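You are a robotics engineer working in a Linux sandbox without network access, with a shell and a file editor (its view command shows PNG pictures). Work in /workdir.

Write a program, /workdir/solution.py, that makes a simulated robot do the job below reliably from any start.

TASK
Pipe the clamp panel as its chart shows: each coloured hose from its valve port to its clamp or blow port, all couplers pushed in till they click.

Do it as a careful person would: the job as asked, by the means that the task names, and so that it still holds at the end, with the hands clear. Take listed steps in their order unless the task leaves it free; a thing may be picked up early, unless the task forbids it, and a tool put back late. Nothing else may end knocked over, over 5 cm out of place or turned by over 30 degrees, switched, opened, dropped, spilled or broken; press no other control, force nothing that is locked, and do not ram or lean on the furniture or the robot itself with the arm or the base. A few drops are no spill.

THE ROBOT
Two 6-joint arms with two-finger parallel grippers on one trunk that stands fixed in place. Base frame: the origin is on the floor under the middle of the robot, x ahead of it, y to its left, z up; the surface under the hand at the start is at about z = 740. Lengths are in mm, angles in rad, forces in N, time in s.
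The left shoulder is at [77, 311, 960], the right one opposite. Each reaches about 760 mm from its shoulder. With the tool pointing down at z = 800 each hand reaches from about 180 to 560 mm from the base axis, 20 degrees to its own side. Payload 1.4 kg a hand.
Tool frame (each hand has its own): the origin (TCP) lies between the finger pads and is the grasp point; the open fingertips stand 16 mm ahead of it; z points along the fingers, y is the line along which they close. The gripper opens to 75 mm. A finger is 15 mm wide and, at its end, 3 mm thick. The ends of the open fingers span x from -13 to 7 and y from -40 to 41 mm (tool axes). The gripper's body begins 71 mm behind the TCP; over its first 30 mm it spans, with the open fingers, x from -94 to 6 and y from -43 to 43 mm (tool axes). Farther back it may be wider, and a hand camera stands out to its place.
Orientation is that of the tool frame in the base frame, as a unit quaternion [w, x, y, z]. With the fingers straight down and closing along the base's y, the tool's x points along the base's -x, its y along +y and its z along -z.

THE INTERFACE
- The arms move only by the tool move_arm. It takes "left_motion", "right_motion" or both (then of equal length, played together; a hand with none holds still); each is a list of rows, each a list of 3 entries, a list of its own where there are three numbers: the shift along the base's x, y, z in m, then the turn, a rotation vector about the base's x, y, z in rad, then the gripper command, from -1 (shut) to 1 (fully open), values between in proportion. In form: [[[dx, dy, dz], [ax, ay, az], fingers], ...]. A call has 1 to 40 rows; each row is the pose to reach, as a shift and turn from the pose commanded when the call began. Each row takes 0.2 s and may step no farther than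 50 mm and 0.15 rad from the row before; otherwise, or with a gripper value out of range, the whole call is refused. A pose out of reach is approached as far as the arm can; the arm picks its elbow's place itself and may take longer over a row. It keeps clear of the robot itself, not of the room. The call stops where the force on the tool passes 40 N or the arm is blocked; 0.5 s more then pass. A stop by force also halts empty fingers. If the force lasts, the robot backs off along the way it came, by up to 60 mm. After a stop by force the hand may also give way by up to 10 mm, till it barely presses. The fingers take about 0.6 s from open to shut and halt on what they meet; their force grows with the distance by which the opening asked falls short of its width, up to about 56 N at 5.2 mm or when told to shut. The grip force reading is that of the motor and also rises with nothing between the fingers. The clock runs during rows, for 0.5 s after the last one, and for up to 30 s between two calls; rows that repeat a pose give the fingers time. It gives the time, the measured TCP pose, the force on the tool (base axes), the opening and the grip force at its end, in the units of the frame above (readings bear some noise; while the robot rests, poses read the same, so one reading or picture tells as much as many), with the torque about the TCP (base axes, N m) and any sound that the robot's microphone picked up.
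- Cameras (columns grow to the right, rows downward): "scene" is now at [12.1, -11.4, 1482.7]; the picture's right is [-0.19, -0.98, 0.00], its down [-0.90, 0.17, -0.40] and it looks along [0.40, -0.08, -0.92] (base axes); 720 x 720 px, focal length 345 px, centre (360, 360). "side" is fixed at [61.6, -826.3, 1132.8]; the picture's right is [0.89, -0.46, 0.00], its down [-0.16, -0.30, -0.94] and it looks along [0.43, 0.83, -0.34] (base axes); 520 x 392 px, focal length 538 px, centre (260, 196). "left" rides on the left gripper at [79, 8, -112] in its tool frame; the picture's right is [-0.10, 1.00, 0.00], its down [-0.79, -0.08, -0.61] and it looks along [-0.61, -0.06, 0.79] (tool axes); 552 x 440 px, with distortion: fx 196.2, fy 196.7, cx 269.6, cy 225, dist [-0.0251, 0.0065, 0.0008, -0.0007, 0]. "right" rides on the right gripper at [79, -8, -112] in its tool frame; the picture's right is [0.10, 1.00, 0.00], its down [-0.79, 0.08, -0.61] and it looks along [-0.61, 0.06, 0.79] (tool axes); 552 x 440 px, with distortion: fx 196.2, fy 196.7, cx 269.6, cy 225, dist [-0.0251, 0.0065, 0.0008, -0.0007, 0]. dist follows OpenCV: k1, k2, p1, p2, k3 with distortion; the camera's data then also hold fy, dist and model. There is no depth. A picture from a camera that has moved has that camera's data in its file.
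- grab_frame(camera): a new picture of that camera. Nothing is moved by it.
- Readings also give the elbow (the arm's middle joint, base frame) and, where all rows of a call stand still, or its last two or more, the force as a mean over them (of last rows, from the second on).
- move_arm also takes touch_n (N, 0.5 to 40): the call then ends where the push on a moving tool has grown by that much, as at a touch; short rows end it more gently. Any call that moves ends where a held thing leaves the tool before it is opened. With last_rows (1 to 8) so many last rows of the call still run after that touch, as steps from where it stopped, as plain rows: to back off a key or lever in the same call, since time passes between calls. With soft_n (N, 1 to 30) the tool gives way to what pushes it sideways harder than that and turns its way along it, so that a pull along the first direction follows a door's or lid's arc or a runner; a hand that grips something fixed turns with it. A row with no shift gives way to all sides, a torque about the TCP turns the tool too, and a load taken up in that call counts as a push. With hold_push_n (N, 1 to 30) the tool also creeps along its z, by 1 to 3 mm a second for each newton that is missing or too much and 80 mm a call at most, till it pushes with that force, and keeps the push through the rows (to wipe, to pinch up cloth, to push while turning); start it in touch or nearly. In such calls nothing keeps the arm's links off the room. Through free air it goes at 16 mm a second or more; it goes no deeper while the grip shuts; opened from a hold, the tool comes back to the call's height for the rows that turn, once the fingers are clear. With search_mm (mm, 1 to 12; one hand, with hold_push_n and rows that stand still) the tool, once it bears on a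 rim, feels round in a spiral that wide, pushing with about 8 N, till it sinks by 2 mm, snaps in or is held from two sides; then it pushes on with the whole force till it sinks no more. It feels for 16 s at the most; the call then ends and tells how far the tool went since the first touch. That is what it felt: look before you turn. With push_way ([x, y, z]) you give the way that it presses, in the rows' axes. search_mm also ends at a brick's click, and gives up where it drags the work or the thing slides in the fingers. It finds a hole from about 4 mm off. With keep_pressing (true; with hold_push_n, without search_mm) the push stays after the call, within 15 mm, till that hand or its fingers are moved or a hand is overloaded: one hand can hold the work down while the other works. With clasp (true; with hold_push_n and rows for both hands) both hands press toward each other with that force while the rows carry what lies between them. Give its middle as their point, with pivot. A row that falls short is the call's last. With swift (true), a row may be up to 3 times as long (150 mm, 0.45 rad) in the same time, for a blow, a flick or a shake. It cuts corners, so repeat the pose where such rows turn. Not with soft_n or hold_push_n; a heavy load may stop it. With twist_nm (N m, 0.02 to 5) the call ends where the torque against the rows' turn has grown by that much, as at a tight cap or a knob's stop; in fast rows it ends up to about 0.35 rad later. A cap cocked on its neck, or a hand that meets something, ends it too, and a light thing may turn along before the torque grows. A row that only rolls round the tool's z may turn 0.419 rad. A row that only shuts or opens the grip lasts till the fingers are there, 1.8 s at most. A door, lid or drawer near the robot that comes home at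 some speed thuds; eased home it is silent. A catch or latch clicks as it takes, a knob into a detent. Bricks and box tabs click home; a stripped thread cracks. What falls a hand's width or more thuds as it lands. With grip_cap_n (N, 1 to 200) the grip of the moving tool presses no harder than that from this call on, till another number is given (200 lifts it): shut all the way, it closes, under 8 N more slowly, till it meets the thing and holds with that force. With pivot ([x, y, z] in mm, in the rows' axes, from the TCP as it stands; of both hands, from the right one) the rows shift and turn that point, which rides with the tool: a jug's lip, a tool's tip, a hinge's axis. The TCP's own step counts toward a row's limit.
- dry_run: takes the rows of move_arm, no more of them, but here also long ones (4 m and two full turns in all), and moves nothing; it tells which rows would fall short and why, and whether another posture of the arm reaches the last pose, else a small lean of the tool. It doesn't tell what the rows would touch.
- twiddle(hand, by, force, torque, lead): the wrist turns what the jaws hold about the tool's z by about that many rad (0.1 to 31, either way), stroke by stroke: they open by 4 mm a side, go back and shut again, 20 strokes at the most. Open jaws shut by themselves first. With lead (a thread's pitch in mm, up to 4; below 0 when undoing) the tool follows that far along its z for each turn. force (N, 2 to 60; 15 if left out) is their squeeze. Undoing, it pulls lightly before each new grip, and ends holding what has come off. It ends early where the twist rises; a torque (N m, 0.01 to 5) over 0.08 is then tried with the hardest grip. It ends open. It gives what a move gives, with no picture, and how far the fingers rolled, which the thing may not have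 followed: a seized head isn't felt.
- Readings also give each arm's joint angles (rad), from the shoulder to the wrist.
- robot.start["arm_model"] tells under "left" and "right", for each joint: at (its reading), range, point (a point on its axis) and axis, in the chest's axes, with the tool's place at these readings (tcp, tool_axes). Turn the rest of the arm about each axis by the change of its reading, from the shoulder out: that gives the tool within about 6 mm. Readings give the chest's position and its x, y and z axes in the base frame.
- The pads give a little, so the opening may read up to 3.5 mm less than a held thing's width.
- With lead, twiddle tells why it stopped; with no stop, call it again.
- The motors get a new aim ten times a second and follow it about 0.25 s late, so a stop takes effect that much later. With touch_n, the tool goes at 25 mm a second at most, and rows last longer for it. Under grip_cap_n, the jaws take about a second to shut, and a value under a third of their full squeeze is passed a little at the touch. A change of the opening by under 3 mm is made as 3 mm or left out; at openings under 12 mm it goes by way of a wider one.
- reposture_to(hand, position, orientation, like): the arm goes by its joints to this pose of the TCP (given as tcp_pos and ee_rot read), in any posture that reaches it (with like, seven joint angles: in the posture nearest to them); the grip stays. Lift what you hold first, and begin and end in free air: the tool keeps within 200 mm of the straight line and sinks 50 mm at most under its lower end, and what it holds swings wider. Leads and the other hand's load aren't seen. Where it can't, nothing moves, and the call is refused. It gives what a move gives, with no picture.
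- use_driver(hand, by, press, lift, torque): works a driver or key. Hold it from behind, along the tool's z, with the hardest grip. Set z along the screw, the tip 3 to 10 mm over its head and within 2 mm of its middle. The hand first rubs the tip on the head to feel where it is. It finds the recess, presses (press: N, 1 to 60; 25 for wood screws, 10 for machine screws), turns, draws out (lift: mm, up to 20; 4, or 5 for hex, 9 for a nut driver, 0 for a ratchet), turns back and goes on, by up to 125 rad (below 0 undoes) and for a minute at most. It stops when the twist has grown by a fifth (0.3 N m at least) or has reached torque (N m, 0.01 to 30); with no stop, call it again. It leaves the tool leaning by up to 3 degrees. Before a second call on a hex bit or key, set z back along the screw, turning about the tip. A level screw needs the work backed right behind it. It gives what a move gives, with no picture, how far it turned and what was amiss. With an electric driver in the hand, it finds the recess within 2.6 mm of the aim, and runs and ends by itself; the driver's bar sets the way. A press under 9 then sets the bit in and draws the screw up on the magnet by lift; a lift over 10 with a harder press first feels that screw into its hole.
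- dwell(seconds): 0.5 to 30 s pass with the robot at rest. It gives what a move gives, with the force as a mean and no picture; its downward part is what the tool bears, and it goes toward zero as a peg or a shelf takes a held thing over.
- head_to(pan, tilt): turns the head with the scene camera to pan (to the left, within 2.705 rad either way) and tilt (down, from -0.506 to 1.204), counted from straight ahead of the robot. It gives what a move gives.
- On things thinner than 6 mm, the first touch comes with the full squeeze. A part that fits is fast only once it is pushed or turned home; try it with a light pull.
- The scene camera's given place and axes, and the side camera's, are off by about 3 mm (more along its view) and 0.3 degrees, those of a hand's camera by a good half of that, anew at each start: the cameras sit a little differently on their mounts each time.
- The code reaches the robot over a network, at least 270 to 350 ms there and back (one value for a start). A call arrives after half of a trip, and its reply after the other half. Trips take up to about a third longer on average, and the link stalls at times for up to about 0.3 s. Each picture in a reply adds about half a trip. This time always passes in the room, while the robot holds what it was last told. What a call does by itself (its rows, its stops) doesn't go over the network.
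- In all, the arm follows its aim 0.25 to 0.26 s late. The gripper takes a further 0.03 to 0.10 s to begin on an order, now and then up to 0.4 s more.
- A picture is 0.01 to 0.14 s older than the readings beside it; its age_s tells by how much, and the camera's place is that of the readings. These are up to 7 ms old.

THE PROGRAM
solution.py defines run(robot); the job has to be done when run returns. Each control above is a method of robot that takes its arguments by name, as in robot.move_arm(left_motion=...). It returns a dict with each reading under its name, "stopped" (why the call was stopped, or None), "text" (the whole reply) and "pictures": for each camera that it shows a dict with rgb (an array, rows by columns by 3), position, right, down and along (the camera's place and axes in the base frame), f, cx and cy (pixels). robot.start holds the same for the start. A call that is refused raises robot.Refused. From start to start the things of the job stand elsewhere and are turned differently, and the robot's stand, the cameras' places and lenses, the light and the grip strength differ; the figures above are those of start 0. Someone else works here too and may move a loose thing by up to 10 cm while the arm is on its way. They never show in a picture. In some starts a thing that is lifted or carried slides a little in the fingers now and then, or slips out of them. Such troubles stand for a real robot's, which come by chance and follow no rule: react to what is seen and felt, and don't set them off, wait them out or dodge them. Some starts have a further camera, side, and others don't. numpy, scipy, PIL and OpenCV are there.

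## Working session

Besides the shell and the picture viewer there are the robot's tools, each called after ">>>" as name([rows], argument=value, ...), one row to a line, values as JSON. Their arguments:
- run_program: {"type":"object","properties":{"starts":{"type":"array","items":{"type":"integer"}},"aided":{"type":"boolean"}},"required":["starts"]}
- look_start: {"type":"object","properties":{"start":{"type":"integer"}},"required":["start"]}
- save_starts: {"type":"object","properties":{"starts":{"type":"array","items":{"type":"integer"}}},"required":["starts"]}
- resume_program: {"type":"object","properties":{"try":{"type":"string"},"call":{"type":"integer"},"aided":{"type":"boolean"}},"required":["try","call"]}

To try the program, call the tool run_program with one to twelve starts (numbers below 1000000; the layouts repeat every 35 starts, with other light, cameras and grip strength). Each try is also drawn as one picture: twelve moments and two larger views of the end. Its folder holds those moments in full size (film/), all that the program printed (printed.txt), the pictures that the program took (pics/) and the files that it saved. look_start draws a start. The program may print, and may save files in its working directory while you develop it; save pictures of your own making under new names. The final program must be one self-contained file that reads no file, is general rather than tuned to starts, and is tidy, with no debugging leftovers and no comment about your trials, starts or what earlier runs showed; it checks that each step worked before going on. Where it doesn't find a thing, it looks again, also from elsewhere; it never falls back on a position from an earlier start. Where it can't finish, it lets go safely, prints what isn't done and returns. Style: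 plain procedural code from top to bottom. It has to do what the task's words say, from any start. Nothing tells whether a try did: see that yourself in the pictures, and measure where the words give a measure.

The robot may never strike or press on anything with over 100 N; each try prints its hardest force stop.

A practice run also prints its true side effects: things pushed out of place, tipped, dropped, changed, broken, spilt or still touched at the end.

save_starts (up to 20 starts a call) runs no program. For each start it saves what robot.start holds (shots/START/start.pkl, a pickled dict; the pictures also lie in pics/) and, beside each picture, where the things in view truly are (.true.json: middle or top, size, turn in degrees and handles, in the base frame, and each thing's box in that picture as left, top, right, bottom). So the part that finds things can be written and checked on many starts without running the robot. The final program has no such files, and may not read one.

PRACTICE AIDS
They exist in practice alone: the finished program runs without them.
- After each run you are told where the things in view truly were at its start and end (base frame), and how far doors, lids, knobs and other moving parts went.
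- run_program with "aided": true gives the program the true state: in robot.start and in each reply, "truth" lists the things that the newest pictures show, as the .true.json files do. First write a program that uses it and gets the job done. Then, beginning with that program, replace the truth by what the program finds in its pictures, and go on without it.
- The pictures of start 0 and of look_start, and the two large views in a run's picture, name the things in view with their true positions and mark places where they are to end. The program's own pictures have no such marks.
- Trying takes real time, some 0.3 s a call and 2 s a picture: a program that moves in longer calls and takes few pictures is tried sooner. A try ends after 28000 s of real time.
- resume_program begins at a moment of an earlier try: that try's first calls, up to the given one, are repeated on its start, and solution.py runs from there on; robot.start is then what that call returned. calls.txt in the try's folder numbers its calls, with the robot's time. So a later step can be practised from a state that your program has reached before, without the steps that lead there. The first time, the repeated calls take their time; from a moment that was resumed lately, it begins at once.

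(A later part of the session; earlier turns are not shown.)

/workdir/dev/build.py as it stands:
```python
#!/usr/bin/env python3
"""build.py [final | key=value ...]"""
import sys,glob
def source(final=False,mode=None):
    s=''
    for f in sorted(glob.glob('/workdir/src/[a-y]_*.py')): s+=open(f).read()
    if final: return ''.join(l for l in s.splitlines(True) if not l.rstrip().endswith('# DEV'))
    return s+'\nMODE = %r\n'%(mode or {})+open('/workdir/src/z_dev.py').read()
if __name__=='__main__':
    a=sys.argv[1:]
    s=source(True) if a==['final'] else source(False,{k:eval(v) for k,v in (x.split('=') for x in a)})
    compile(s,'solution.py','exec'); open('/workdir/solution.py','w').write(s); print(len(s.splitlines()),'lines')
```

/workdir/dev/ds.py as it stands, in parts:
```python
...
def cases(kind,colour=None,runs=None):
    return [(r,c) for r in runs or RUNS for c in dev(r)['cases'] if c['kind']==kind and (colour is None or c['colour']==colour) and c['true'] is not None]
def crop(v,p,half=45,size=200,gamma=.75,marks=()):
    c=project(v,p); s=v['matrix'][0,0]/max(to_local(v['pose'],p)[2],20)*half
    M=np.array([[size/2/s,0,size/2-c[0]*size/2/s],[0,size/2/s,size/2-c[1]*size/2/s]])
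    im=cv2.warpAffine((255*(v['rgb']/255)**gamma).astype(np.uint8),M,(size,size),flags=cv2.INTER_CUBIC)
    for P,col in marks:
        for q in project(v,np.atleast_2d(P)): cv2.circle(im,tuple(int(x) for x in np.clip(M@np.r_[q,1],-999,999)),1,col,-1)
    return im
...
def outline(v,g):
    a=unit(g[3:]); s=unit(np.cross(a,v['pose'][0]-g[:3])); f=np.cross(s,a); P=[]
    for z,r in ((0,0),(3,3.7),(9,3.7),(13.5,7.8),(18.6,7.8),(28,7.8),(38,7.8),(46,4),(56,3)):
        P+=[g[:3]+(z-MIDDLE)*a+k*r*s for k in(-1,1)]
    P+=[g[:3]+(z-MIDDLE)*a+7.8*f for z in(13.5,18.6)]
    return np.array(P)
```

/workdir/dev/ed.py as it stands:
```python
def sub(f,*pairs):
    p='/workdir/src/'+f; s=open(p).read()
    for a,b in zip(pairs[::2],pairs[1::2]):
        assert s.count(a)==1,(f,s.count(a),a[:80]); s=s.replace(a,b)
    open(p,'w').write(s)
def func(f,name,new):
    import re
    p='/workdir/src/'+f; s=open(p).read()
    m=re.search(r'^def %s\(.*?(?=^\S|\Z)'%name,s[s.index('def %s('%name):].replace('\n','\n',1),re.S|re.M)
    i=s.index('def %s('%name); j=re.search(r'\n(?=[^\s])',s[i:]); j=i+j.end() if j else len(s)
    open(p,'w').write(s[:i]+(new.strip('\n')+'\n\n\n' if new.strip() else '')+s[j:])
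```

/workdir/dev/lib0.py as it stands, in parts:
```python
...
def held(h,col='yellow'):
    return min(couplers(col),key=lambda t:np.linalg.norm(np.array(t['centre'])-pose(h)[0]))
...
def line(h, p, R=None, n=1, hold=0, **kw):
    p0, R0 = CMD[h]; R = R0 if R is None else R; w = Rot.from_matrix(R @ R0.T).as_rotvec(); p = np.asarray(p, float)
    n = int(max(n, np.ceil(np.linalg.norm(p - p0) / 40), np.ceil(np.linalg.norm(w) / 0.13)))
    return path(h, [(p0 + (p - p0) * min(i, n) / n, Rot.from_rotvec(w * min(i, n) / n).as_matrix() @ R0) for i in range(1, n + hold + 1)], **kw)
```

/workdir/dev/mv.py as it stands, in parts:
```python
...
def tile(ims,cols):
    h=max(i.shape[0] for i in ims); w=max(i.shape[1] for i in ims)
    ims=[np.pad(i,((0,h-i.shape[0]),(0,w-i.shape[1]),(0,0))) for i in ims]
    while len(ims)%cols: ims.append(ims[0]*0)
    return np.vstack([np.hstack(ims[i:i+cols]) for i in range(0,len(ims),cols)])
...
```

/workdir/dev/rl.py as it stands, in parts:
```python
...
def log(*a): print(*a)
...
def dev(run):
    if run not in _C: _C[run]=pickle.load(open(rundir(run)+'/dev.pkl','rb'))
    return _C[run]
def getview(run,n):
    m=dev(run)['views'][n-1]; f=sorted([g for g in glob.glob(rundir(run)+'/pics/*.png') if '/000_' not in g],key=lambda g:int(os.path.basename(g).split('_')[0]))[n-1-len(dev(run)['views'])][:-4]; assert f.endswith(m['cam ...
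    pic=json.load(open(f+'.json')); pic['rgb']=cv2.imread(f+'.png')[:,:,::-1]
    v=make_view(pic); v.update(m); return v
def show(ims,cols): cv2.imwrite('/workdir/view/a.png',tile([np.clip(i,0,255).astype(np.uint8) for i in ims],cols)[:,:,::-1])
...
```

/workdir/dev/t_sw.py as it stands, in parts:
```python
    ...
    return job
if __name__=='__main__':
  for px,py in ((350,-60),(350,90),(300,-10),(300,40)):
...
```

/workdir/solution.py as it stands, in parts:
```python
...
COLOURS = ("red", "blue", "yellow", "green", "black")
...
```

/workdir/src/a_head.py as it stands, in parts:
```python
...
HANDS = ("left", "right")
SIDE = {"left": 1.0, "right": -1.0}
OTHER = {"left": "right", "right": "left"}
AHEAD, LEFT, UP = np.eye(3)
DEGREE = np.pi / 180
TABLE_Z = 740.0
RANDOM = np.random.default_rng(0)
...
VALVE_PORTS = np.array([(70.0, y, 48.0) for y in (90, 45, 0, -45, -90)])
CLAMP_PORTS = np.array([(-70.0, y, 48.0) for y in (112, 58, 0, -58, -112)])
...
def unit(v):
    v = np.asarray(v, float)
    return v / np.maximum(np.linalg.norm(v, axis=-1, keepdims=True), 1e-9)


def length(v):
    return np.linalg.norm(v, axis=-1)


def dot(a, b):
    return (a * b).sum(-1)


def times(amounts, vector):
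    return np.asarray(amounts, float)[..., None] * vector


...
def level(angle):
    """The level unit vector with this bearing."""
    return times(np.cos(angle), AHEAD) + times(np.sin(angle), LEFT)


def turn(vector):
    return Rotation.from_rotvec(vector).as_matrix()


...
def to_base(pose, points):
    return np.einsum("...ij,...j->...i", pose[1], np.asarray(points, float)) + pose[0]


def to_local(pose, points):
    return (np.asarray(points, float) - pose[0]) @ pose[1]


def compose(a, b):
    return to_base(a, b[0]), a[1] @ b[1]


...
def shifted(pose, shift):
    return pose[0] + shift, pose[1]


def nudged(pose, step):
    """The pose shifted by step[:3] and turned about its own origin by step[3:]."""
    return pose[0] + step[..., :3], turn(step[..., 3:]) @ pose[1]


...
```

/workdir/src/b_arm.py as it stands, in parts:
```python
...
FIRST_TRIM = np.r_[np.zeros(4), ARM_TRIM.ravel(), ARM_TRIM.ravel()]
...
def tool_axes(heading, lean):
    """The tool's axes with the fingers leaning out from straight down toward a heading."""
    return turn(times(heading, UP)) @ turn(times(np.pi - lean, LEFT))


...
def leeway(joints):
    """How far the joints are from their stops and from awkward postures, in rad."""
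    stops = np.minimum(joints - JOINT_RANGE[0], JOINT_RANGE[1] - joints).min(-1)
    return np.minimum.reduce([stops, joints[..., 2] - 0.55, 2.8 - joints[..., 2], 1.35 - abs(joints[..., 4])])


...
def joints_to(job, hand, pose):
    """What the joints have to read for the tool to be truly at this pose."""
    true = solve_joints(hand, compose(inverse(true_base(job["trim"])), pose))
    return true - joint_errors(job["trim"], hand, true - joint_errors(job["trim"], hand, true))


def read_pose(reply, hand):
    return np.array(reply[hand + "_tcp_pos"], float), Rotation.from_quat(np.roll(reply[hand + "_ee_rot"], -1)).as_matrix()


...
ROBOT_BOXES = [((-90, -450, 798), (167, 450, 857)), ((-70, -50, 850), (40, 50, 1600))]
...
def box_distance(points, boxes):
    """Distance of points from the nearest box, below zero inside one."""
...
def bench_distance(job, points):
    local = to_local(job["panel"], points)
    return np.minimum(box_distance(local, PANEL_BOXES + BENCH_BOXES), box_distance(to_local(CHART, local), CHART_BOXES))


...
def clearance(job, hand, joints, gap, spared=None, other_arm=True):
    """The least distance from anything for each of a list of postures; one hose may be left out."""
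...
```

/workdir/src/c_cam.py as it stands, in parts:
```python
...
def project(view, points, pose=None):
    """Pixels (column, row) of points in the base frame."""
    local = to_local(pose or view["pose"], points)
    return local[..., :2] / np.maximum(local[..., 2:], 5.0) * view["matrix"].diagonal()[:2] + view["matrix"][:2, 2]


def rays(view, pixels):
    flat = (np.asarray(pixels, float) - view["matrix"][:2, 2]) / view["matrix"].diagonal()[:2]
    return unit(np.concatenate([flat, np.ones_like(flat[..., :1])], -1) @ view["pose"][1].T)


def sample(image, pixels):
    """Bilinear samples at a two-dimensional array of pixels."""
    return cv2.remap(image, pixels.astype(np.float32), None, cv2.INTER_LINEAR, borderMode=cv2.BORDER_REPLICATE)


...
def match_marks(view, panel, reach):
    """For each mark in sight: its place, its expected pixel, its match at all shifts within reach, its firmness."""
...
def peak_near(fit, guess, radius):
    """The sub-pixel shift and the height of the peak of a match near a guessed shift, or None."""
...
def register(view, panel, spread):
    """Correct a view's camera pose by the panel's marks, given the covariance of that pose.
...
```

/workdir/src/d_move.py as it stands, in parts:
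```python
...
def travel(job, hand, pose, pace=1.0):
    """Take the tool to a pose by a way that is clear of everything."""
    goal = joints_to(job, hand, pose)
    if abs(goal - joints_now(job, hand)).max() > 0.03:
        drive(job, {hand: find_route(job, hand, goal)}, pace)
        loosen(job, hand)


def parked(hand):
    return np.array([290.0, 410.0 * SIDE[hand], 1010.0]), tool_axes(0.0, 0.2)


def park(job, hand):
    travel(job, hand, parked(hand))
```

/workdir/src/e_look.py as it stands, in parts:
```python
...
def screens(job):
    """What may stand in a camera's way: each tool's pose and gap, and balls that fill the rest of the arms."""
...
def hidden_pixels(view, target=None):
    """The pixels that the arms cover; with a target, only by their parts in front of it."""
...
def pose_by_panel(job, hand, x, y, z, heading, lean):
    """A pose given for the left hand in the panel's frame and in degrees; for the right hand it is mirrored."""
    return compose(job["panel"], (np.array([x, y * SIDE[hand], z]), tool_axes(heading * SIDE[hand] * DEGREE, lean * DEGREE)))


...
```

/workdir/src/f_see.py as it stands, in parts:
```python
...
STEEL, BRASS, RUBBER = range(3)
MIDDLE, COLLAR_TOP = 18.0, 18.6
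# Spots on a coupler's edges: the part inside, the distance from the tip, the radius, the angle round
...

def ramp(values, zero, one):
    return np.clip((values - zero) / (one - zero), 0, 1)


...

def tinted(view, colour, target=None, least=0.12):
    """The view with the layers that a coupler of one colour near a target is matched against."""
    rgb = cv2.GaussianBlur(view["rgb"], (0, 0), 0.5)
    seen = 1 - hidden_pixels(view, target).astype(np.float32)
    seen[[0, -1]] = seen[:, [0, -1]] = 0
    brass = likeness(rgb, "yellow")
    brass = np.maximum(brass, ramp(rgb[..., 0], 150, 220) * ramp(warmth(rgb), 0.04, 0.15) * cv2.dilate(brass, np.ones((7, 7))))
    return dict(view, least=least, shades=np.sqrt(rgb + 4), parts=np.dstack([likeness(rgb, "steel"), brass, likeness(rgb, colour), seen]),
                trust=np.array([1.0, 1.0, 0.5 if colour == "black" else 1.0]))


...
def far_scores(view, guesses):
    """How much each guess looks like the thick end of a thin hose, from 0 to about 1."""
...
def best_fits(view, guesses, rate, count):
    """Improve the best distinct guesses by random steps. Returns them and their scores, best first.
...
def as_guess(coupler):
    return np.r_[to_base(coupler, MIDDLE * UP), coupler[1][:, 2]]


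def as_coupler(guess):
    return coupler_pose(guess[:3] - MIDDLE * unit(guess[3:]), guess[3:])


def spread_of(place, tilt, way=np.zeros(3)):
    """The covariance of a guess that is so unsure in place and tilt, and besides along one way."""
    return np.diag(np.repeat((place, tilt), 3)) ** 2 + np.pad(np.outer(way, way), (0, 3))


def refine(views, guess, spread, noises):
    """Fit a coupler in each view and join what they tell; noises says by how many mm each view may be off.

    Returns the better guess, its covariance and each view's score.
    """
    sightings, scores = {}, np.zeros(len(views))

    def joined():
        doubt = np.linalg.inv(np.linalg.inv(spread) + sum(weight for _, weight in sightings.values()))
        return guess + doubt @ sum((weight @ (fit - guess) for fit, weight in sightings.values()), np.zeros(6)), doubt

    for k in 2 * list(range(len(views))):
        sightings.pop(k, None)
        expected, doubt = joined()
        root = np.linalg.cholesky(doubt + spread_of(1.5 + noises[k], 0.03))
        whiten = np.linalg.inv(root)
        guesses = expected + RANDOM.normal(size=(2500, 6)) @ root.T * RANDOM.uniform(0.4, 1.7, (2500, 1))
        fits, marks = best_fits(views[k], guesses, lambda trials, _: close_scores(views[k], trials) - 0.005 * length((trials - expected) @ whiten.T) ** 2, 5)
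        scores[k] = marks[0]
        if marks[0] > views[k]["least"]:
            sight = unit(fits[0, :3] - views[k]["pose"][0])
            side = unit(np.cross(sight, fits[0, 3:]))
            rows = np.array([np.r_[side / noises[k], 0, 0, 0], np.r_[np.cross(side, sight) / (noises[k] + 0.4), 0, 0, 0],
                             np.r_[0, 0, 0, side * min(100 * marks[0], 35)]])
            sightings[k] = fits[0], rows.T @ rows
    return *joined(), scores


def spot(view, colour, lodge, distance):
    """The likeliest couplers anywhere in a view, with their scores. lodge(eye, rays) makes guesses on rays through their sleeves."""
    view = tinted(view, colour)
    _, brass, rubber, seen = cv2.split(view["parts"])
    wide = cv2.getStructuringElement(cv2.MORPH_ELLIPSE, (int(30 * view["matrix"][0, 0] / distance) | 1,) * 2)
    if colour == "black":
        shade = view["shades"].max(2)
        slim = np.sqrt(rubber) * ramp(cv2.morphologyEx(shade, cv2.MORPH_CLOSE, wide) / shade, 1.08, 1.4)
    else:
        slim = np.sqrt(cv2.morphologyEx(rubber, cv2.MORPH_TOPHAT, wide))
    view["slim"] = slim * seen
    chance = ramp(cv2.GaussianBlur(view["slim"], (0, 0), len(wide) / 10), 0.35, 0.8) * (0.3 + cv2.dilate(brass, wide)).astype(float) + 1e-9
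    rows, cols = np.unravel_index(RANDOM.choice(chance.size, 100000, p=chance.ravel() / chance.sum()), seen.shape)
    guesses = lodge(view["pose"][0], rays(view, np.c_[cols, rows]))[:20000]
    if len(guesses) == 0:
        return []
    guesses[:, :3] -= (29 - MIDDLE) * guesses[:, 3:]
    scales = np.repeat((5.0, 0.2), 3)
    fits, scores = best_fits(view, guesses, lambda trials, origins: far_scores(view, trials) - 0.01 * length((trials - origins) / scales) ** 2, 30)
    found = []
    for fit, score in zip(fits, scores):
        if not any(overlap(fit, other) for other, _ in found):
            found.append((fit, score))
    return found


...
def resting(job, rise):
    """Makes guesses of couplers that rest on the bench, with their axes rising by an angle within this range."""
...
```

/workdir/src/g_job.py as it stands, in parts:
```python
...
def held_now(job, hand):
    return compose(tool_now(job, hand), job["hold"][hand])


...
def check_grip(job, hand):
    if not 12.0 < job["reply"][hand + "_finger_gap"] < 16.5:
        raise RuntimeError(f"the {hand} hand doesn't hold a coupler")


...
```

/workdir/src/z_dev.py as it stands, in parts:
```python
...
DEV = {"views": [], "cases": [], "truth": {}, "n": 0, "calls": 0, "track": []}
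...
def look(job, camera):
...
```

View /workdir/view/a.png

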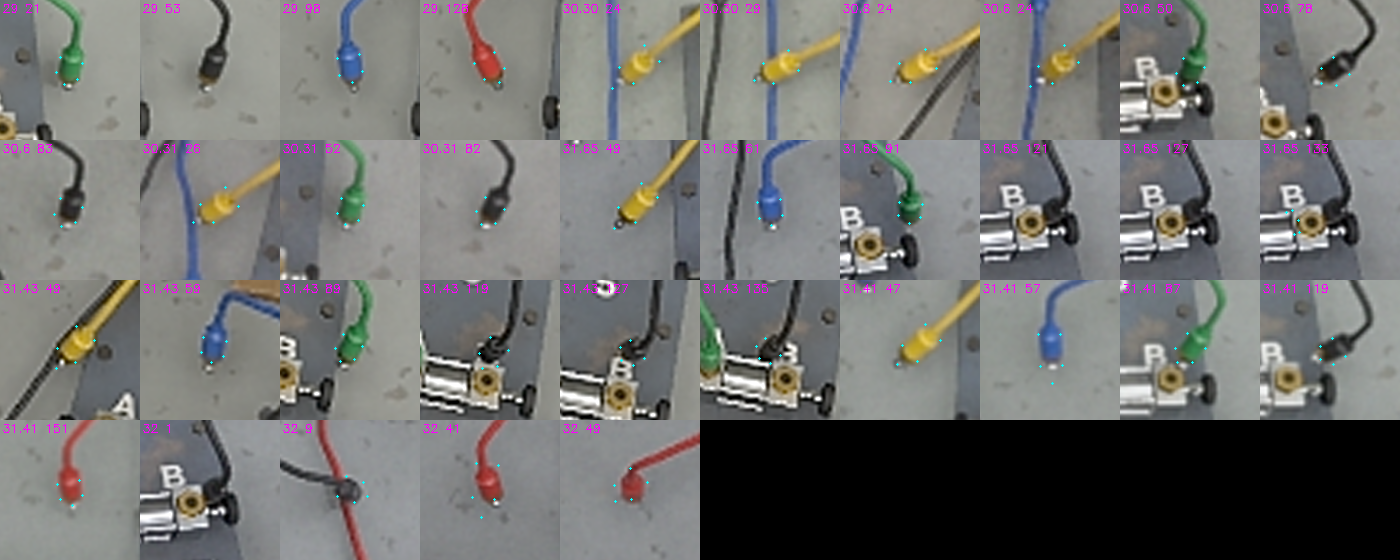

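```bash
cd /workdir/dev; cat > f6.py <<'E'
from f5 import *
ims=[]
for r,col,mode in [('29','black',0),('31.65','yellow',0),('30.6','black',1),('31.43','green',1)]:
    c=[c for c in dev(r)['cases'] if c['kind']=='survey' and c['colour']==col and c['plugged'][col]==mode][0]
    job={'panel':dev(r)['state']['panel']}; v=getview(r,c['views'][0])
    F=spot(v,col,resting(job,(15,90) if mode else (-3,8)),740)[:7]
    im=cv2.resize(v['rgb'],None,fx=1.75,fy=1.75).astype(np.uint8)
    for f,s in F:
        a,b=(project(v,np.array([f[:3]-18*f[3:],f[:3]+30*f[3:]]))*1.75).astype(int)
        cv2.line(im,tuple(a),tuple(b),(255,0,255),1); cv2.putText(im,'%.2f'%s,tuple(a+(6,0)),0,.45,(255,0,255),1,cv2.LINE_AA)
    ims.append(im[330:830,180:880])
show(ims,2)
E
python3 f6.py
```

```text
(no output)
```

View /workdir/view/a.png

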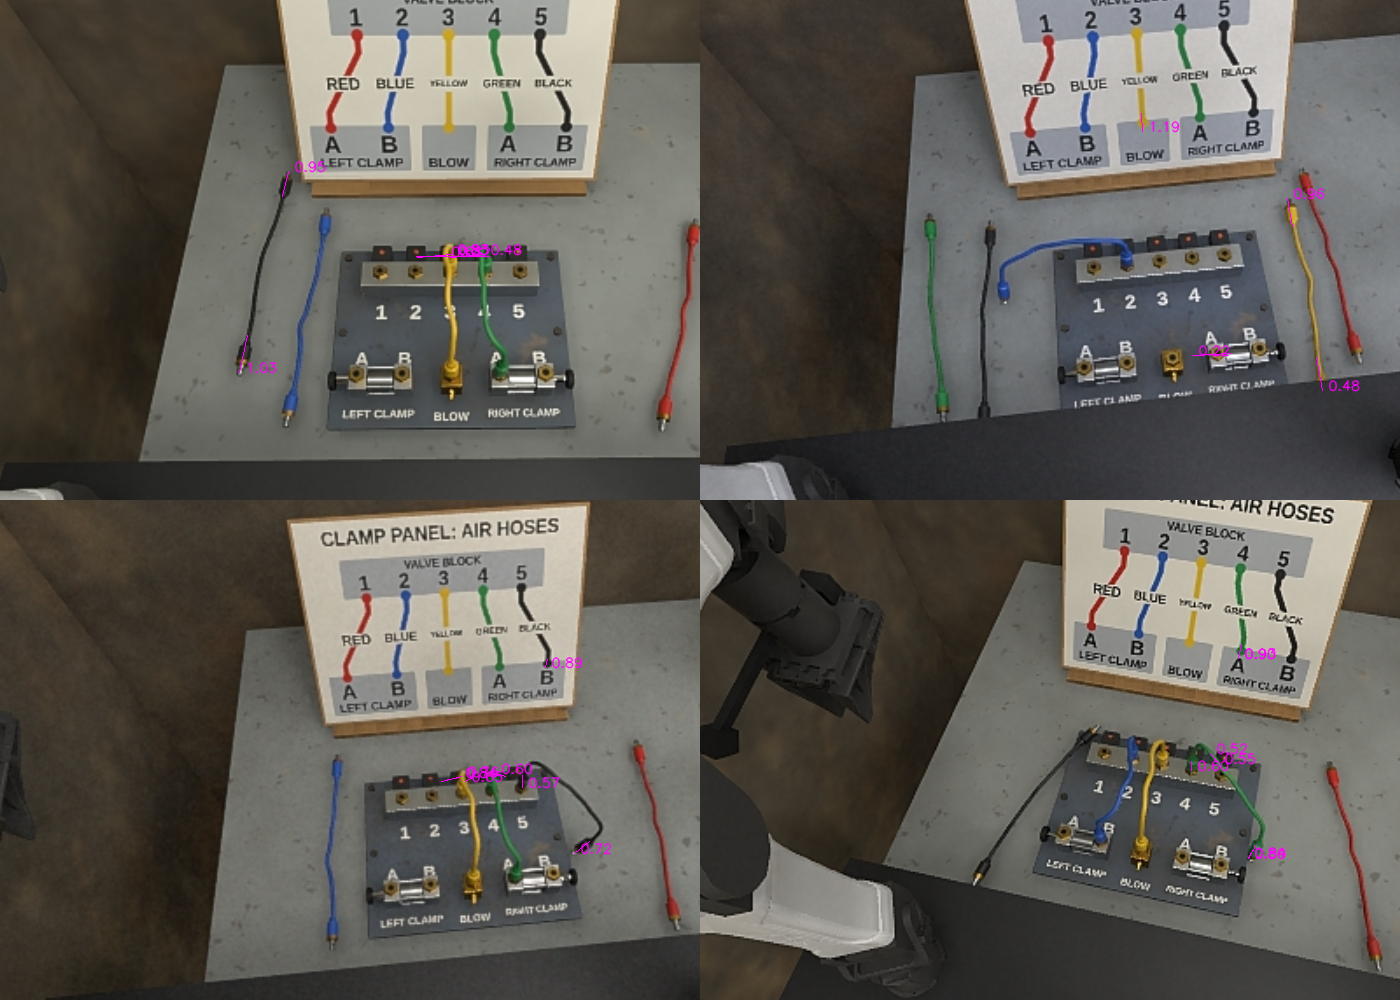

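```bash
cd /workdir/dev; cat t_sw.py | head -20; cat > t_lo.py <<'E'
from rl import *
st=dev('29')['state']
def mk(px,py):
    job=dict(st); job['trim']=FIRST_TRIM.copy(); job['panel']=(np.array([px,py,740.]),np.eye(3)); job['ends']={c:[] for c in COLOURS}
    job['reply']={}
    for h in HANDS: put(job,h,parked(h))
    return job
def put(job,h,p):
    job['reply'].update({h+'_tcp_pos':p[0],h+'_ee_rot':np.roll(Rotation.from_matrix(p[1]).as_quat(),1),h+'_finger_gap':30})
if __name__=='__main__':
  ims=[]
  X,Y=np.meshgrid(np.arange(220,-220,-4.),np.arange(500,-100,-4.),indexing='ij')
  for place in [(0,250,250,-70,5),(20,270,250,-60,12),(20,230,230,-80,0),(40,240,240,-20,0),(-20,250,240,-20,-10),(30,290,240,-75,20)]:
    for px,py in((300,-60),(350,90)):
        job=mk(px,py); h='left'; p=pose_by_panel(job,h,*place); put(job,h,p); j=joints_to(job,h,p)
        v=getview('29',5); v['pose']=compose(p,job['mount'][h]); v['screens']=screens(job); hid=hidden_pixels(v).astype(np.float32); hid[[0,-1]]=hid[:,[0,-1]]=1
        P=to_base(job['panel'],np.stack([X,Y,0*X+8],-1)); vis=1-sample(hid,project(v,P))
        for t in np.linspace(.05,.6,25): vis*=box_distance(P+t*(v['pose'][0]-P),ROBOT_BOXES)>0
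        res=to_local(v['pose'],P)[...,2]/196
        im=cv2.applyColorMap(np.clip((res-1)*170,0,255).astype(np.uint8),cv2.COLORMAP_JET)[...,::-1]*(vis[...,None]>.5); im=cv2.resize(im.astype(np.uint8),None,fx=2,fy=2)
        cv2.rectangle(im,(175,48),(325,172),(255,255,255)); cv2.rectangle(im,(75,120),(162,192),(255,0,255))
        cv2.putText(im,'%s %.2f %.0f'%(place,leeway(j),clearance(job,h,j,30)[0]),(2,12),0,.4,(255,255,255)); ims.append(im)
  show(ims,4)
E
python3 t_lo.py
```

```text
from rl import *
st=dev('015')['state']
def mk(px,py,done):
    job=dict(st); job['trim']=FIRST_TRIM.copy(); job['panel']=(np.array([px,py,740.]),np.eye(3))
    job['ends']={c:[] for c in COLOURS}; job['plugged']=dict.fromkeys(COLOURS,0)
    for k in done:
        job['ends'][COLOURS[k]]=[upright(to_base(job['panel'],P[k])-13*UP,0) for P in (CLAMP_PORTS,VALVE_PORTS)]; job['plugged'][COLOURS[k]]=2
    job['hold']={h:hold_for(35*DEGREE,9.3,17) for h in HANDS}
    return job
if __name__=='__main__':
  for px,py in ((350,-60),(350,90),(300,-10),(300,40)):
    order=(2,3,4,1,0)
    for n,k in enumerate(order):
        job=mk(px,py,order[:n]); hand='right' if k>=2 else 'left'; side=SIDE[hand]; colour=COLOURS[k]
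        port=to_base(job['panel'],CLAMP_PORTS[k])
        headings,hc=headings_at(job,hand,colour,port); dirs,lc=landings(job,colour,port,side)
        swing=abs(headings[:,None]-dirs)/DEGREE
        costs=hc[:,None]+lc+np.interp(swing,(0,100,130,150,360),(0,.3,1.5,9,100))
        i,j=np.unravel_index(costs.argmin(),costs.shape); heading,direction=headings[i],dirs[j]
        out=level(direction); hinge=np.cross(UP,out); res=[]
```

View /workdir/view/a.png

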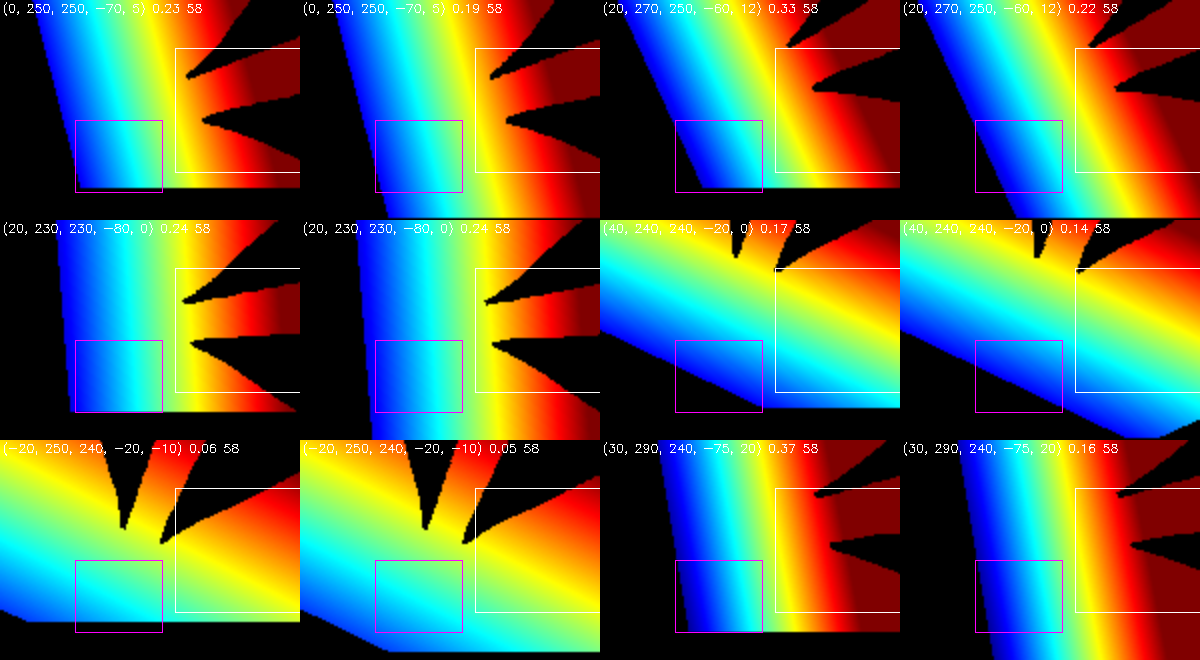

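```bash
cd /workdir/dev; PYTHONPATH=. python3 - <<'E'
from ed import *
s=open('/workdir/src/f_see.py').read()
s=s[:s.index('def spot(')]+'''def slimmed(view, colour, distance):
    """The view with one more layer: what has this colour and, at this distance, is no wider than a coupler."""
    view = tinted(view, colour)
    rubber, seen = view["parts"][..., RUBBER], view["parts"][..., 3]
    disc = cv2.getStructuringElement(cv2.MORPH_ELLIPSE, (int(30 * view["matrix"][0, 0] / distance) | 1,) * 2)
    if colour == "black":
        shade = view["shades"].max(2)
        slim = np.sqrt(rubber) * ramp(cv2.morphologyEx(shade, cv2.MORPH_CLOSE, disc) / shade, 1.08, 1.4)
    else:
        slim = np.sqrt(cv2.morphologyEx(rubber, cv2.MORPH_TOPHAT, disc))
    thick = ramp(cv2.GaussianBlur(slim * seen, (0, 0), len(disc) / 10), 0.35, 0.8).astype(float) + 1e-9
    return dict(view, slim=slim * seen, chance=thick.ravel() / thick.sum())


def sleeve_of(guesses):
    return guesses[..., :3] + (SLEEVE - MIDDLE) * guesses[..., 3:]


def search(views, lodge):
    """The likeliest couplers anywhere in some views, best first, each with its score in every view.

    lodge(eye, rays) gives places and axes that sleeves on these rays might have.
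    """
    def guesses_on(view, sights):
        sleeves, axes = lodge(view["pose"][0], sights)
        return np.c_[sleeves - (SLEEVE - MIDDLE) * axes, axes][:12000]

    def rating(some):
        return lambda trials, origins: (sum(far_scores(view, trials) for view in some)
                                        - 0.01 * length((trials - origins) / np.repeat((5.0, 0.2), 3)) ** 2)

    leads = []
    for view in views:
        rows, cols = np.unravel_index(RANDOM.choice(view["slim"].size, 60000, p=view["chance"]), view["slim"].shape)
        guesses = guesses_on(view, rays(view, np.c_[cols, rows]))
        if len(guesses):
            fits = best_fits(view, guesses, rating([view]), 20)[0][:10]
            leads += [fits, guesses_on(view, np.tile(unit(sleeve_of(fits) - view["pose"][0]), (1000, 1)))]
    found = []
    for fit in best_fits(views[0], np.concatenate(leads), rating(views), 20)[0] if leads else ():
        if all(length(np.cross(sleeve_of(fit - other), unit(other[:3] - view["pose"][0]))) > 15 for other, _ in found for view in views):
            found.append((fit, np.array([far_scores(view, fit[None])[0] for view in views])))
    return found


def resting_ends(job, colour, views):
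    """The couplers of a hose that rest on the bench: two that lie, or one that stands while the other is plugged."""
    plugged = job["ends"][colour][:job["plugged"][colour]]

    def lodge(eye, sights):
        rises = RANDOM.uniform(0.0, 1.0, len(sights)) ** (0.7 if plugged else 6) * (90 if plugged else 40) * DEGREE
        axes = times(np.cos(rises), level(RANDOM.uniform(-np.pi, np.pi, len(sights)))) + times(np.sin(rises), UP)
        heights = TABLE_Z + 8 + 22 * np.sin(rises) + np.maximum(RANDOM.uniform(-60, 50, len(sights)), 0)
        places = eye + times((heights - eye[2]) / np.minimum(sights[:, 2], -0.05), sights)
        local = to_local(job["panel"], places)
        fit = (box_distance(local, [WORK_AREA]) < 0) & (box_distance(local, [COIL_ROW]) > 0)
        fit &= abs(np.minimum(bench_distance(job, places) - 8, bench_distance(job, places - 27 * axes) - 2)) < 7
        for end in plugged:
            fit &= (length(np.cross(to_base(end, 40 * UP) - eye, sights)) > 30) & (length(places - end[0]) < 300)
        return places[fit], axes[fit]

    found = search([slimmed(view, colour, 0.85 * (view["pose"][0][2] - TABLE_Z)) for view in views], lodge)
    log("   found", colour, *[(to_local(job["panel"], f[:3]).round(), (s * 100).round()) for f, s in found[:3]])  # DEV
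    return [as_coupler(fit) for fit, scores in found if scores.max() > 0.62 or scores.sum() > 0.45 * (len(views) + 0.3)][:2 - len(plugged)]


def survey(job, colour):
    """Find the couplers that are not plugged. The hands look from more and more places till one hose's are found."""
    views = [look(job, "scene")]
    wanted = 2 - job["plugged"][colour]
    ends = resting_ends(job, colour, views) or job["ends"][colour][job["plugged"][colour]:]
    hands = HANDS[::-1] if ends and to_local(job["panel"], ends[0][0])[1] < 0 else HANDS
    for count, (hand, place) in enumerate((hand, place) for hand in hands for place in LOOKOUTS):
        travel(job, hand, shifted(pose_by_panel(job, hand, *place), RANDOM.uniform(-12, 12, 3)))
        views.append(look(job, hand))
        ends = resting_ends(job, colour, views)
        if len(ends) == wanted or count == len(LOOKOUTS) - 1:
            park(job, hand)
        if len(ends) == wanted:
            break
    park(job, hand)
    case(job, "survey", colour, views, job["panel"])  # DEV
    for other in COLOURS:
        done = job["plugged"][other]
        if other == colour:
            job["ends"][other][done:] = ends
        elif done < 2:
            job["ends"][other][done:] = resting_ends(job, other, views) or job["ends"][other][done:]
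    if not ends:
        raise RuntimeError(f"no free {colour} coupler is in sight")


def hanging_end(job, colour, held, views):
    """The coupler that hangs from a held one, or None."""
    def lodge(eye, sights):
        places = eye + times(dot(held[0] - 80 * UP - eye, sights) + RANDOM.uniform(-220, 220, len(sights)), sights)
        out, down = length((places - held[0])[:, :2]), held[0][2] - places[:, 2]
        fit = (out < 210) & (down > -10) & (down < 210) & (np.hypot(out, down) > 55) & (dot(places - eye, sights) > 80)
        return places[fit], unit(UP + RANDOM.normal(0, 0.17, (fit.sum(), 3)))

    found = search([slimmed(view, colour, 0.8 * length(held[0] - 80 * UP - view["pose"][0])) for view in views], lodge)
    log("   hanging", colour, *[(to_local(held, f[:3]).round(), (s * 100).round()) for f, s in found[:3]])  # DEV
    return as_coupler(found[0][0]) if found and np.sort(found[0][1])[-2] > 0.35 else None


def find_hanging(job, colour, holder):
    """Find the free end of a hose that a hand holds up, with the head's and both hands' cameras."""
    other = OTHER[holder]
    for x, y, z, heading, lean in ((330, 170, 1100, -70, 60), (400, 210, 1060, -80, 65), (290, 230, 1080, -50, 45)):
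        travel(job, other, (np.array([x, y * SIDE[other], z]), tool_axes(heading * SIDE[other] * DEGREE, lean * DEGREE)))
        job["reply"] = job["robot"].dwell(seconds=1.0)
        views = [look(job, camera) for camera in ("scene", *HANDS)]
        end = hanging_end(job, colour, held_now(job, holder), views)
        case(job, "hang", colour, views, shifted(held_now(job, holder), -150 * UP), holder, end)  # DEV
        if end:
            return end
    raise RuntimeError(f"the {colour} hose's hanging end isn't in sight")


def measure_coupler(job, colour, views, end):
    """A free coupler's pose from near views; the last of them counts most."""
    noises = [2.0] * (len(views) - 1) + [0.5]
    guess, _, scores = refine([tinted(view, colour) for view in views], as_guess(end), spread_of(7.0, 0.2), noises, 0.12)
    case(job, "free", colour, views, end, None, as_coupler(guess), scores)  # DEV
    if scores.min() < 0.12:
        raise RuntimeError(f"the {colour} coupler isn't where it was seen")
    return as_coupler(guess)


def anchored(job, view, port):
    """A view that showed too few of the panel's marks, with its camera shifted so that at least one port fits."""
    for place, pixel, fit, _ in () if view["sure"] else match_marks(view, job["panel"], 14):
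        peak = length(place - port) < 10 and peak_near(fit, (0, 0), 14)
        if peak:
            eye = place - length(place - view["pose"][0]) * rays(view, pixel + peak[0])
            return dict(view, pose=(eye, view["pose"][1]), sure=True)
    return view


def measure_held(job, colour, views, held, port):
    """A held coupler's pose near a port, from its own hand's view and a watcher's, and whether each of them told."""
    views = [anchored(job, tinted(view, colour, to_base(held, SLEEVE * UP)), port) for view in views]
    axes = np.kron(np.eye(2), held[1])
    spread = axes @ np.diag([4.5, 1.5, 4.5, 0.06, 0.03, 0.001]) ** 2 @ axes.T
    guess, _, scores = refine(views, as_guess(held), spread, [0.5 if view["sure"] else 2.5 for view in views], 0.06)
    tip, axis = as_coupler(guess)[0], unit(guess[3:])
    job["scores"] = scores  # DEV
    return (tip, turn(np.cross(held[1][:, 2], axis)) @ held[1]), [score > 0.06 and view["sure"] for score, view in zip(scores, views)]


'''
open('/workdir/src/f_see.py','w').write(s)
sub('f_see.py','MIDDLE, COLLAR_TOP = 18.0, 18.6','MIDDLE, COLLAR_TOP, SLEEVE = 18.0, 18.6, 29.0','target=None, least=0.12','target=None','least=least, ','',
'def refine(views, guess, spread, noises):','def refine(views, guess, spread, noises, least):','views[k]["least"]','least',
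'''

def ramp(''','''# In the panel's frame: where couplers are sought, the valves' black coils, and places from which a hand looks.
WORK_AREA = ((-260, -480, 0), (218, 520, 120))
COIL_ROW = ((78, -120, 0), (135, 120, 120))
LOOKOUTS = [(20, 275, 255, -75, 3), (30, 350, 240, -70, -5), (20, 130, 270, -70, 0)]


def ramp(''')
E
cat >> rl.py <<'E'
def case(*a): pass
E
cat > f7.py <<'E'
from f5 import *
import rl
kind=sys.argv[1]; R=[]; ims=[]; t0=time.time(); runs=sys.argv[2].split(',') if len(sys.argv)>2 else None
if kind!='hang': rl.log=lambda *a:0
for r,c in cases(kind,runs=runs):
    job={'panel':dev(r)['state']['panel']}; V=[getview(r,k) for k in c['views']]; t=c['true']; col=c['colour']
    for v in V:
        if v['camera'] in HANDS:
            v['hidden']=hidden_pixels(v)
            if kind=='held' and r[:2]<'33': v['sure']=register(v,job['panel'],np.diag([2.]*3+[.008]*3)**2) is not None
    if kind=='held':
        ports=to_base(job['panel'],np.r_[VALVE_PORTS,CLAMP_PORTS]); port=ports[length(ports-t[0]).argmin()]
        V.sort(key=lambda v:v['camera']!=c['hand']); g=c['guess']; g=shifted(g,g[1]@RANDOM.normal(0,(2,.5,2)))
        e,ok=measure_held(job,col,V,g,port); sc=job['scores']; at=0
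    elif kind=='free':
        g=nudged(t,RANDOM.normal(0,1,6)*np.repeat((4,.17),3)); g=shifted(g,to_base(t,25*UP)-to_base((t[0],g[1]),25*UP))
        x,_,sc=refine([tinted(v,col) for v in V],as_guess(g),spread_of(7,.2),[2,.5],.12); e=as_coupler(x); ok=sc>.12; at=28
    else:
        print(r,end=' '); e=hanging_end(job,col,shifted(c['guess'],150*UP),V) or c['guess']; ok=[1]; sc=np.zeros(1); at=28
    d=to_local(t,to_base(e,at*UP))-at*UP; a=np.degrees(e[1][:,2]@t[1])[:2]
    R.append((*d,*a,all(ok),min(sc))); row=[]
    for v in V:
        im=crop(v,to_base(t,18*UP),40,marks=[(outline(v,as_guess(e)),(0,255,255)),(t[0],(255,0,255))]); cv2.putText(im,'%s %d %d %s'%(r,v['n'],v.get('sure',1),(sc*100).astype(int)),(2,12),0,.4,(255,255,0)); cv2.putText(im,str(d)+str(a.round()),(2,195),0,.4,(255,255,0)); row.append(im)
    ims.append(row)
A=np.array(R); print(len(A),'ok',A[:,5].sum(),'time',(time.time()-t0)/len(A)); B=A[A[:,5]>0]
print('median',np.median(B[:,:5],0)); print(np.percentile(abs(B[:,:5]),[50,90,97,100],0))
bad=np.hypot(A[:,0],A[:,1])+abs(A[:,2])/3+np.hypot(A[:,3],A[:,4])/5+5*(1-A[:,5]); n=len(ims[0])
show([i for k in np.argsort(-bad)[:24//n] for i in ims[k]],6)
E
python3 f7.py held
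```

```text
114 ok 106.0 time 0.46192717970463265
median [-0.1  0.1  0.   0.5  0.2]
[[0.7 0.3 0.3 0.9 0.7]
 [1.8 0.9 0.7 2.2 2.1]
 [3.3 1.3 0.8 4.8 2.7]
 [7.6 1.5 1.  8.  3.7]]
```

View /workdir/view/a.png

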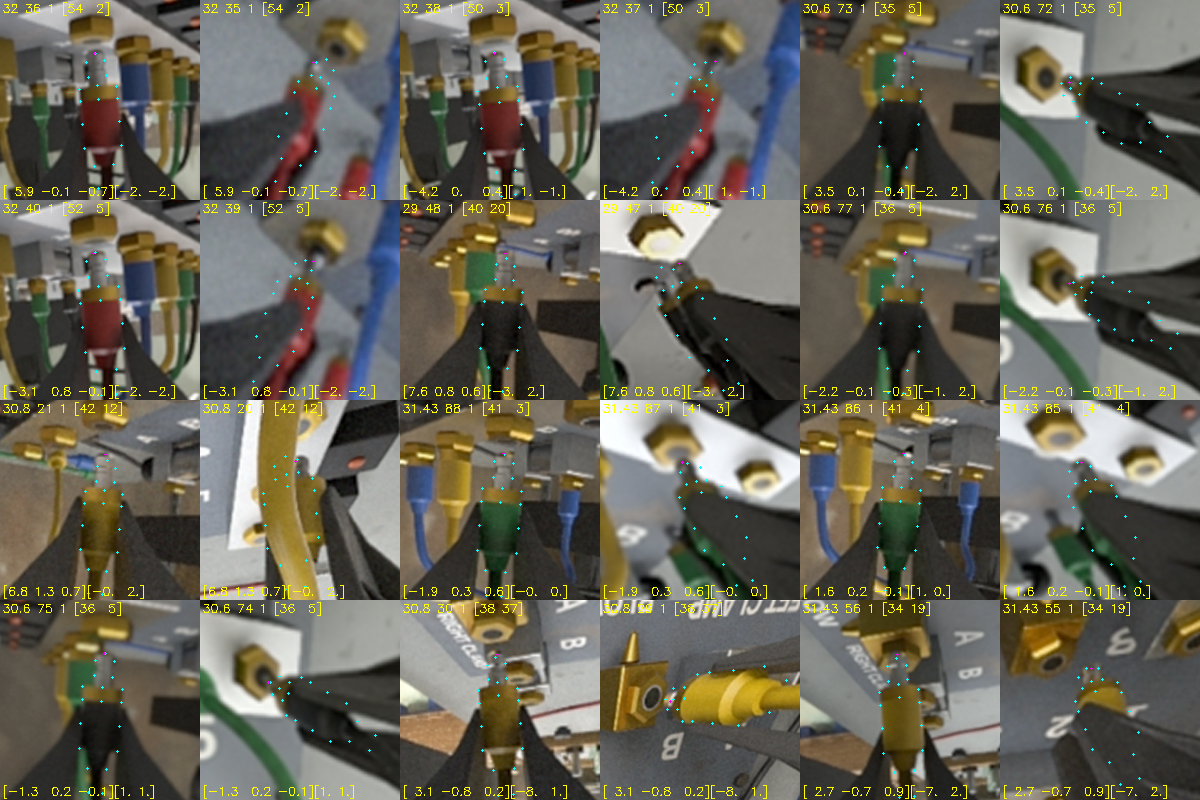

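```bash
cd /workdir/dev; python3 f7.py free; cp ../view/a.png ../view/b.png; python3 f7.py hang | cut -c1-200 | sed 's/array//g; s/\.//g; s/  */ /g'
```

```text
85 ok 84.0 time 0.21809429561390598
median [ 0.2 -0.5 -0.6  0.1 -0.4]
[[ 0.8  0.7  0.8  1.   1.2]
 [ 2.1  2.6  2.5  2.8  3.4]
 [ 5.   4.1  3.6  4.4  7.2]
 [ 6.3 14.5  5.2 12.7 10.3]]
29 hanging green (([127, 22, -96]), ([ 31, 118, 114], dtype=float32))
29 hanging green (([-37, 92, -47]), ([ 90, 82, 111], dtype=float32))
29 hanging black (([120, 32, -97]), ([56, 88, 90], dtype=float32))
29 hanging black (([-35, 92, -53]), ([ 23, 76, 106], dtype=float32)) (([ 28, 28, -153]), ([105, 0, 0], dtype=float32))
29 hanging blue (([126, 22, -94]), ([ 40, 106, 112], dtype=float32))
29 hanging blue (([ 76, 94, -84]), ([ 79, 34, 127], dtype=float32))
29 hanging blue (([ -44, -106, -85]), ([84, 0, 94], dtype=float32))
29 hanging red (([116, -51, -97]), ([ 43, 128, 122], dtype=float32))
29 hanging red (([-43, -96, -48]), ([97, 92, 63], dtype=float32))
3030 hanging yellow (([118, -42, -94]), ([ 40, 116, 129], dtype=float32))
308 hanging yellow (([122, -12, -90]), ([ 86, 109, 125], dtype=float32))
308 hanging green (([115, 52, -99]), ([ 0, 81, 110], dtype=float32))
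306 hanging yellow (([120, -46, -94]), ([ 36, 124, 92], dtype=float32)) (([56, 3, 11]), ([ 0, 0, 122], dtype=float32))
306 hanging green (([128, 1, -91]), ([ 46, 84, 112], dtype=float32))
306 hanging green (([-38, 91, -61]), ([90, 86, 91], dtype=float32))
306 hanging black (([120, 39, -94]), ([ 45, 114, 76], dtype=float32)) (([ 15, -73, -96]), ([108, 0, 0], dtype=float32))
306 hanging black (([-29, 95, -59]), ([48, 68, 88], dtype=float32))
306 hanging blue (([126, 21, -95]), ([46, 75, 91], dtype=float32))
306 hanging blue (([ 74, 92, -87]), ([ 67, 93, 125], dtype=float32))
3031 hanging yellow (([125, -34, -93]), ([ 58, 127, 128], dtype=float32))
3031 hanging green (([124, 30, -97]), ([ 36, 74, 107], dtype=float32))
3031 hanging green (([-32, 87, -54]), ([ 95, 83, 122], dtype=float32))
3031 hanging black (([119, 48, -94]), ([ 51, 99, 101], dtype=float32))
3031 hanging black (([-38, 98, -51]), ([104, 55, 109], dtype=float32))
3031 hanging blue (([ 121, 49, -100]), ([39, 85, 99], dtype=float32))
3031 hanging blue (([ 78, 91, -87]), ([ 70, 89, 136], dtype=float32))
3031 hanging blue (([ 72, 86, -91]), ([ 85, 88, 138], dtype=float32))
3165 hanging blue (([129, 1, -99]), ([86, 73, 93], dtype=float32)) (([90, -4, 7]), ([ 0, 114, 0], dtype=float32))
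3165 hanging blue (([ 96, 71, -86]), ([ 73, 83, 126], dtype=float32))
3165 hanging yellow (([128, 12, -90]), ([ 79, 127, 113], dtype=float32))
3165 hanging green (([128, -9, -93]), ([ 82, 44, 108], dtype=float32))
3165 hanging green (([-23, 90, -64]), ([ 65, 90, 134], dtype=float32))
3165 hanging black (([125, 9, -93]), ([89, 98, 94], dtype=float32))
3165 hanging black (([-21, 90, -62]), ([60, 98, 96], dtype=float32))
3143 hanging blue (([ 121, 38, -101]), ([ 77, 75, 101], dtype=float32)) (([100, -5, 7]), ([ 0, 108, 0], dtype=float32))
3143 hanging blue (([ 88, 80, -86]), ([ 62, 90, 132], dtype=float32))
3143 hanging yellow (([123, 27, -90]), ([ 95, 117, 123], dtype=float32))
3143 hanging green (([118, 40, -98]), ([ 87, 72, 118], dtype=float32))
3143 hanging green (([-22, 98, -57]), ([ 63, 80, 124], dtype=float32))
3143 hanging black (([119, 27, -97]), ([ 54, 90, 106], dtype=float32))
3143 hanging black (([ 20, 95, -17]), ([102, 1, 0], dtype=float32)) (([ -19, -136, -154]), ([96, 0, 0], dtype=float32)) (([ 16, 84, -97]), ([75
3141 hanging blue (([126, 9, -94]), ([63, 75, 99], dtype=float32)) (([94, -5, 10]), ([ 0, 104, 1], dtype=float32))
3141 hanging blue (([ 97, 73, -85]), ([ 62, 90, 122], dtype=float32))
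3141 hanging yellow (([129, 5, -94]), ([ 46, 137, 112], dtype=float32))
3141 hanging green (([122, 24, -90]), ([ 53, 85, 103], dtype=float32))
3141 hanging green (([-26, 99, -60]), ([ 83, 84, 115], dtype=float32))
3141 hanging black (([124, 4, -93]), ([82, 93, 90], dtype=float32))
3141 hanging black (([-25, 92, -58]), ([49, 90, 96], dtype=float32))
3141 hanging red (([129, 6, -94]), ([ 50, 132, 108], dtype=float32))
3141 hanging red (([-29, -99, -62]), ([ 93, 113, 102], dtype=float32))
32 hanging red (([127, -11, -94]), ([ 71, 117, 92], dtype=float32))
32 hanging red (([-32, -98, -63]), ([103, 112, 99], dtype=float32))
52 ok 520 time 1359707419688885
median [-08 -04 -13 15 04]
[[ 11 09 13 22 19]
 [ 25 21 33 62 47]
 [ 29 27 63 9 65]
 [ 84 3 1496 122 68]]
```

View /workdir/view/b.png

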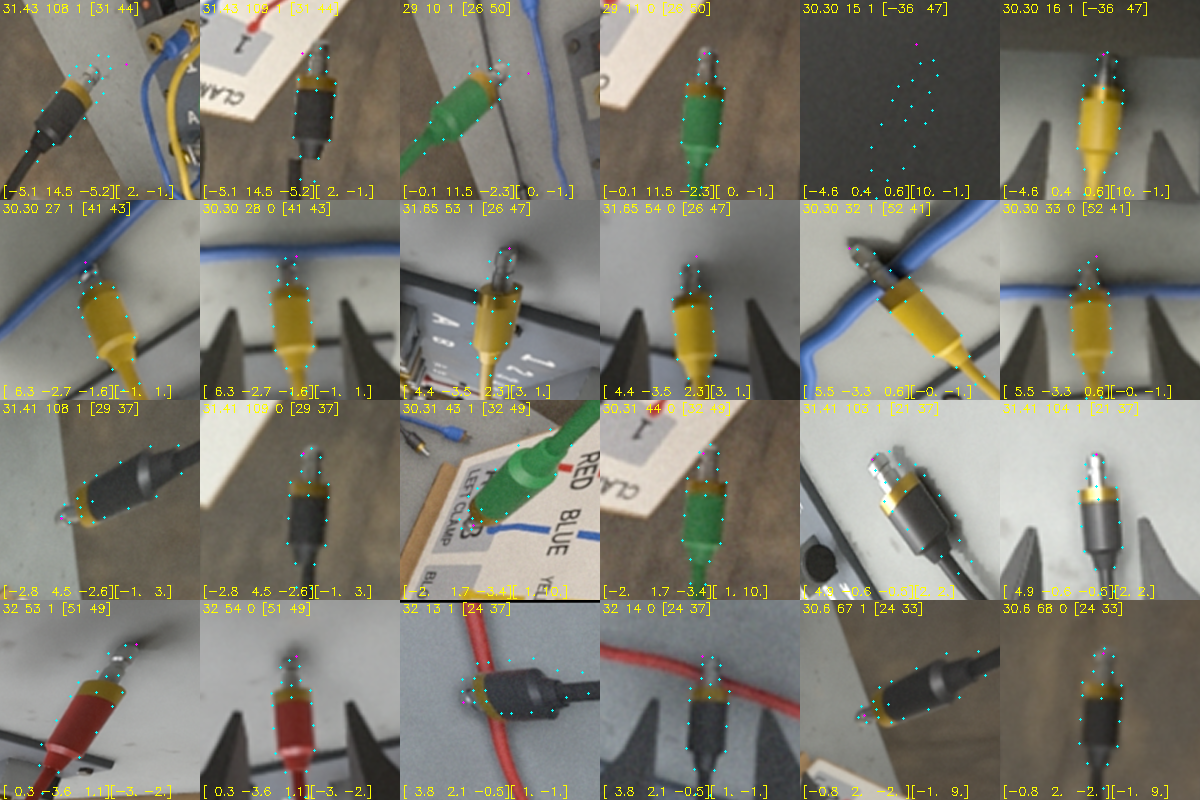

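```bash
cd /workdir/dev; ./lg 29 3000 | grep -A3 -B3 "look 10 "; ./lg 31.43 3000 | grep -A22 -B5 "look 108 " | cut -c1-150; python3 rl.py 31.43 108,109,110,111,112 3 0.75
```

```text
(no output)
```

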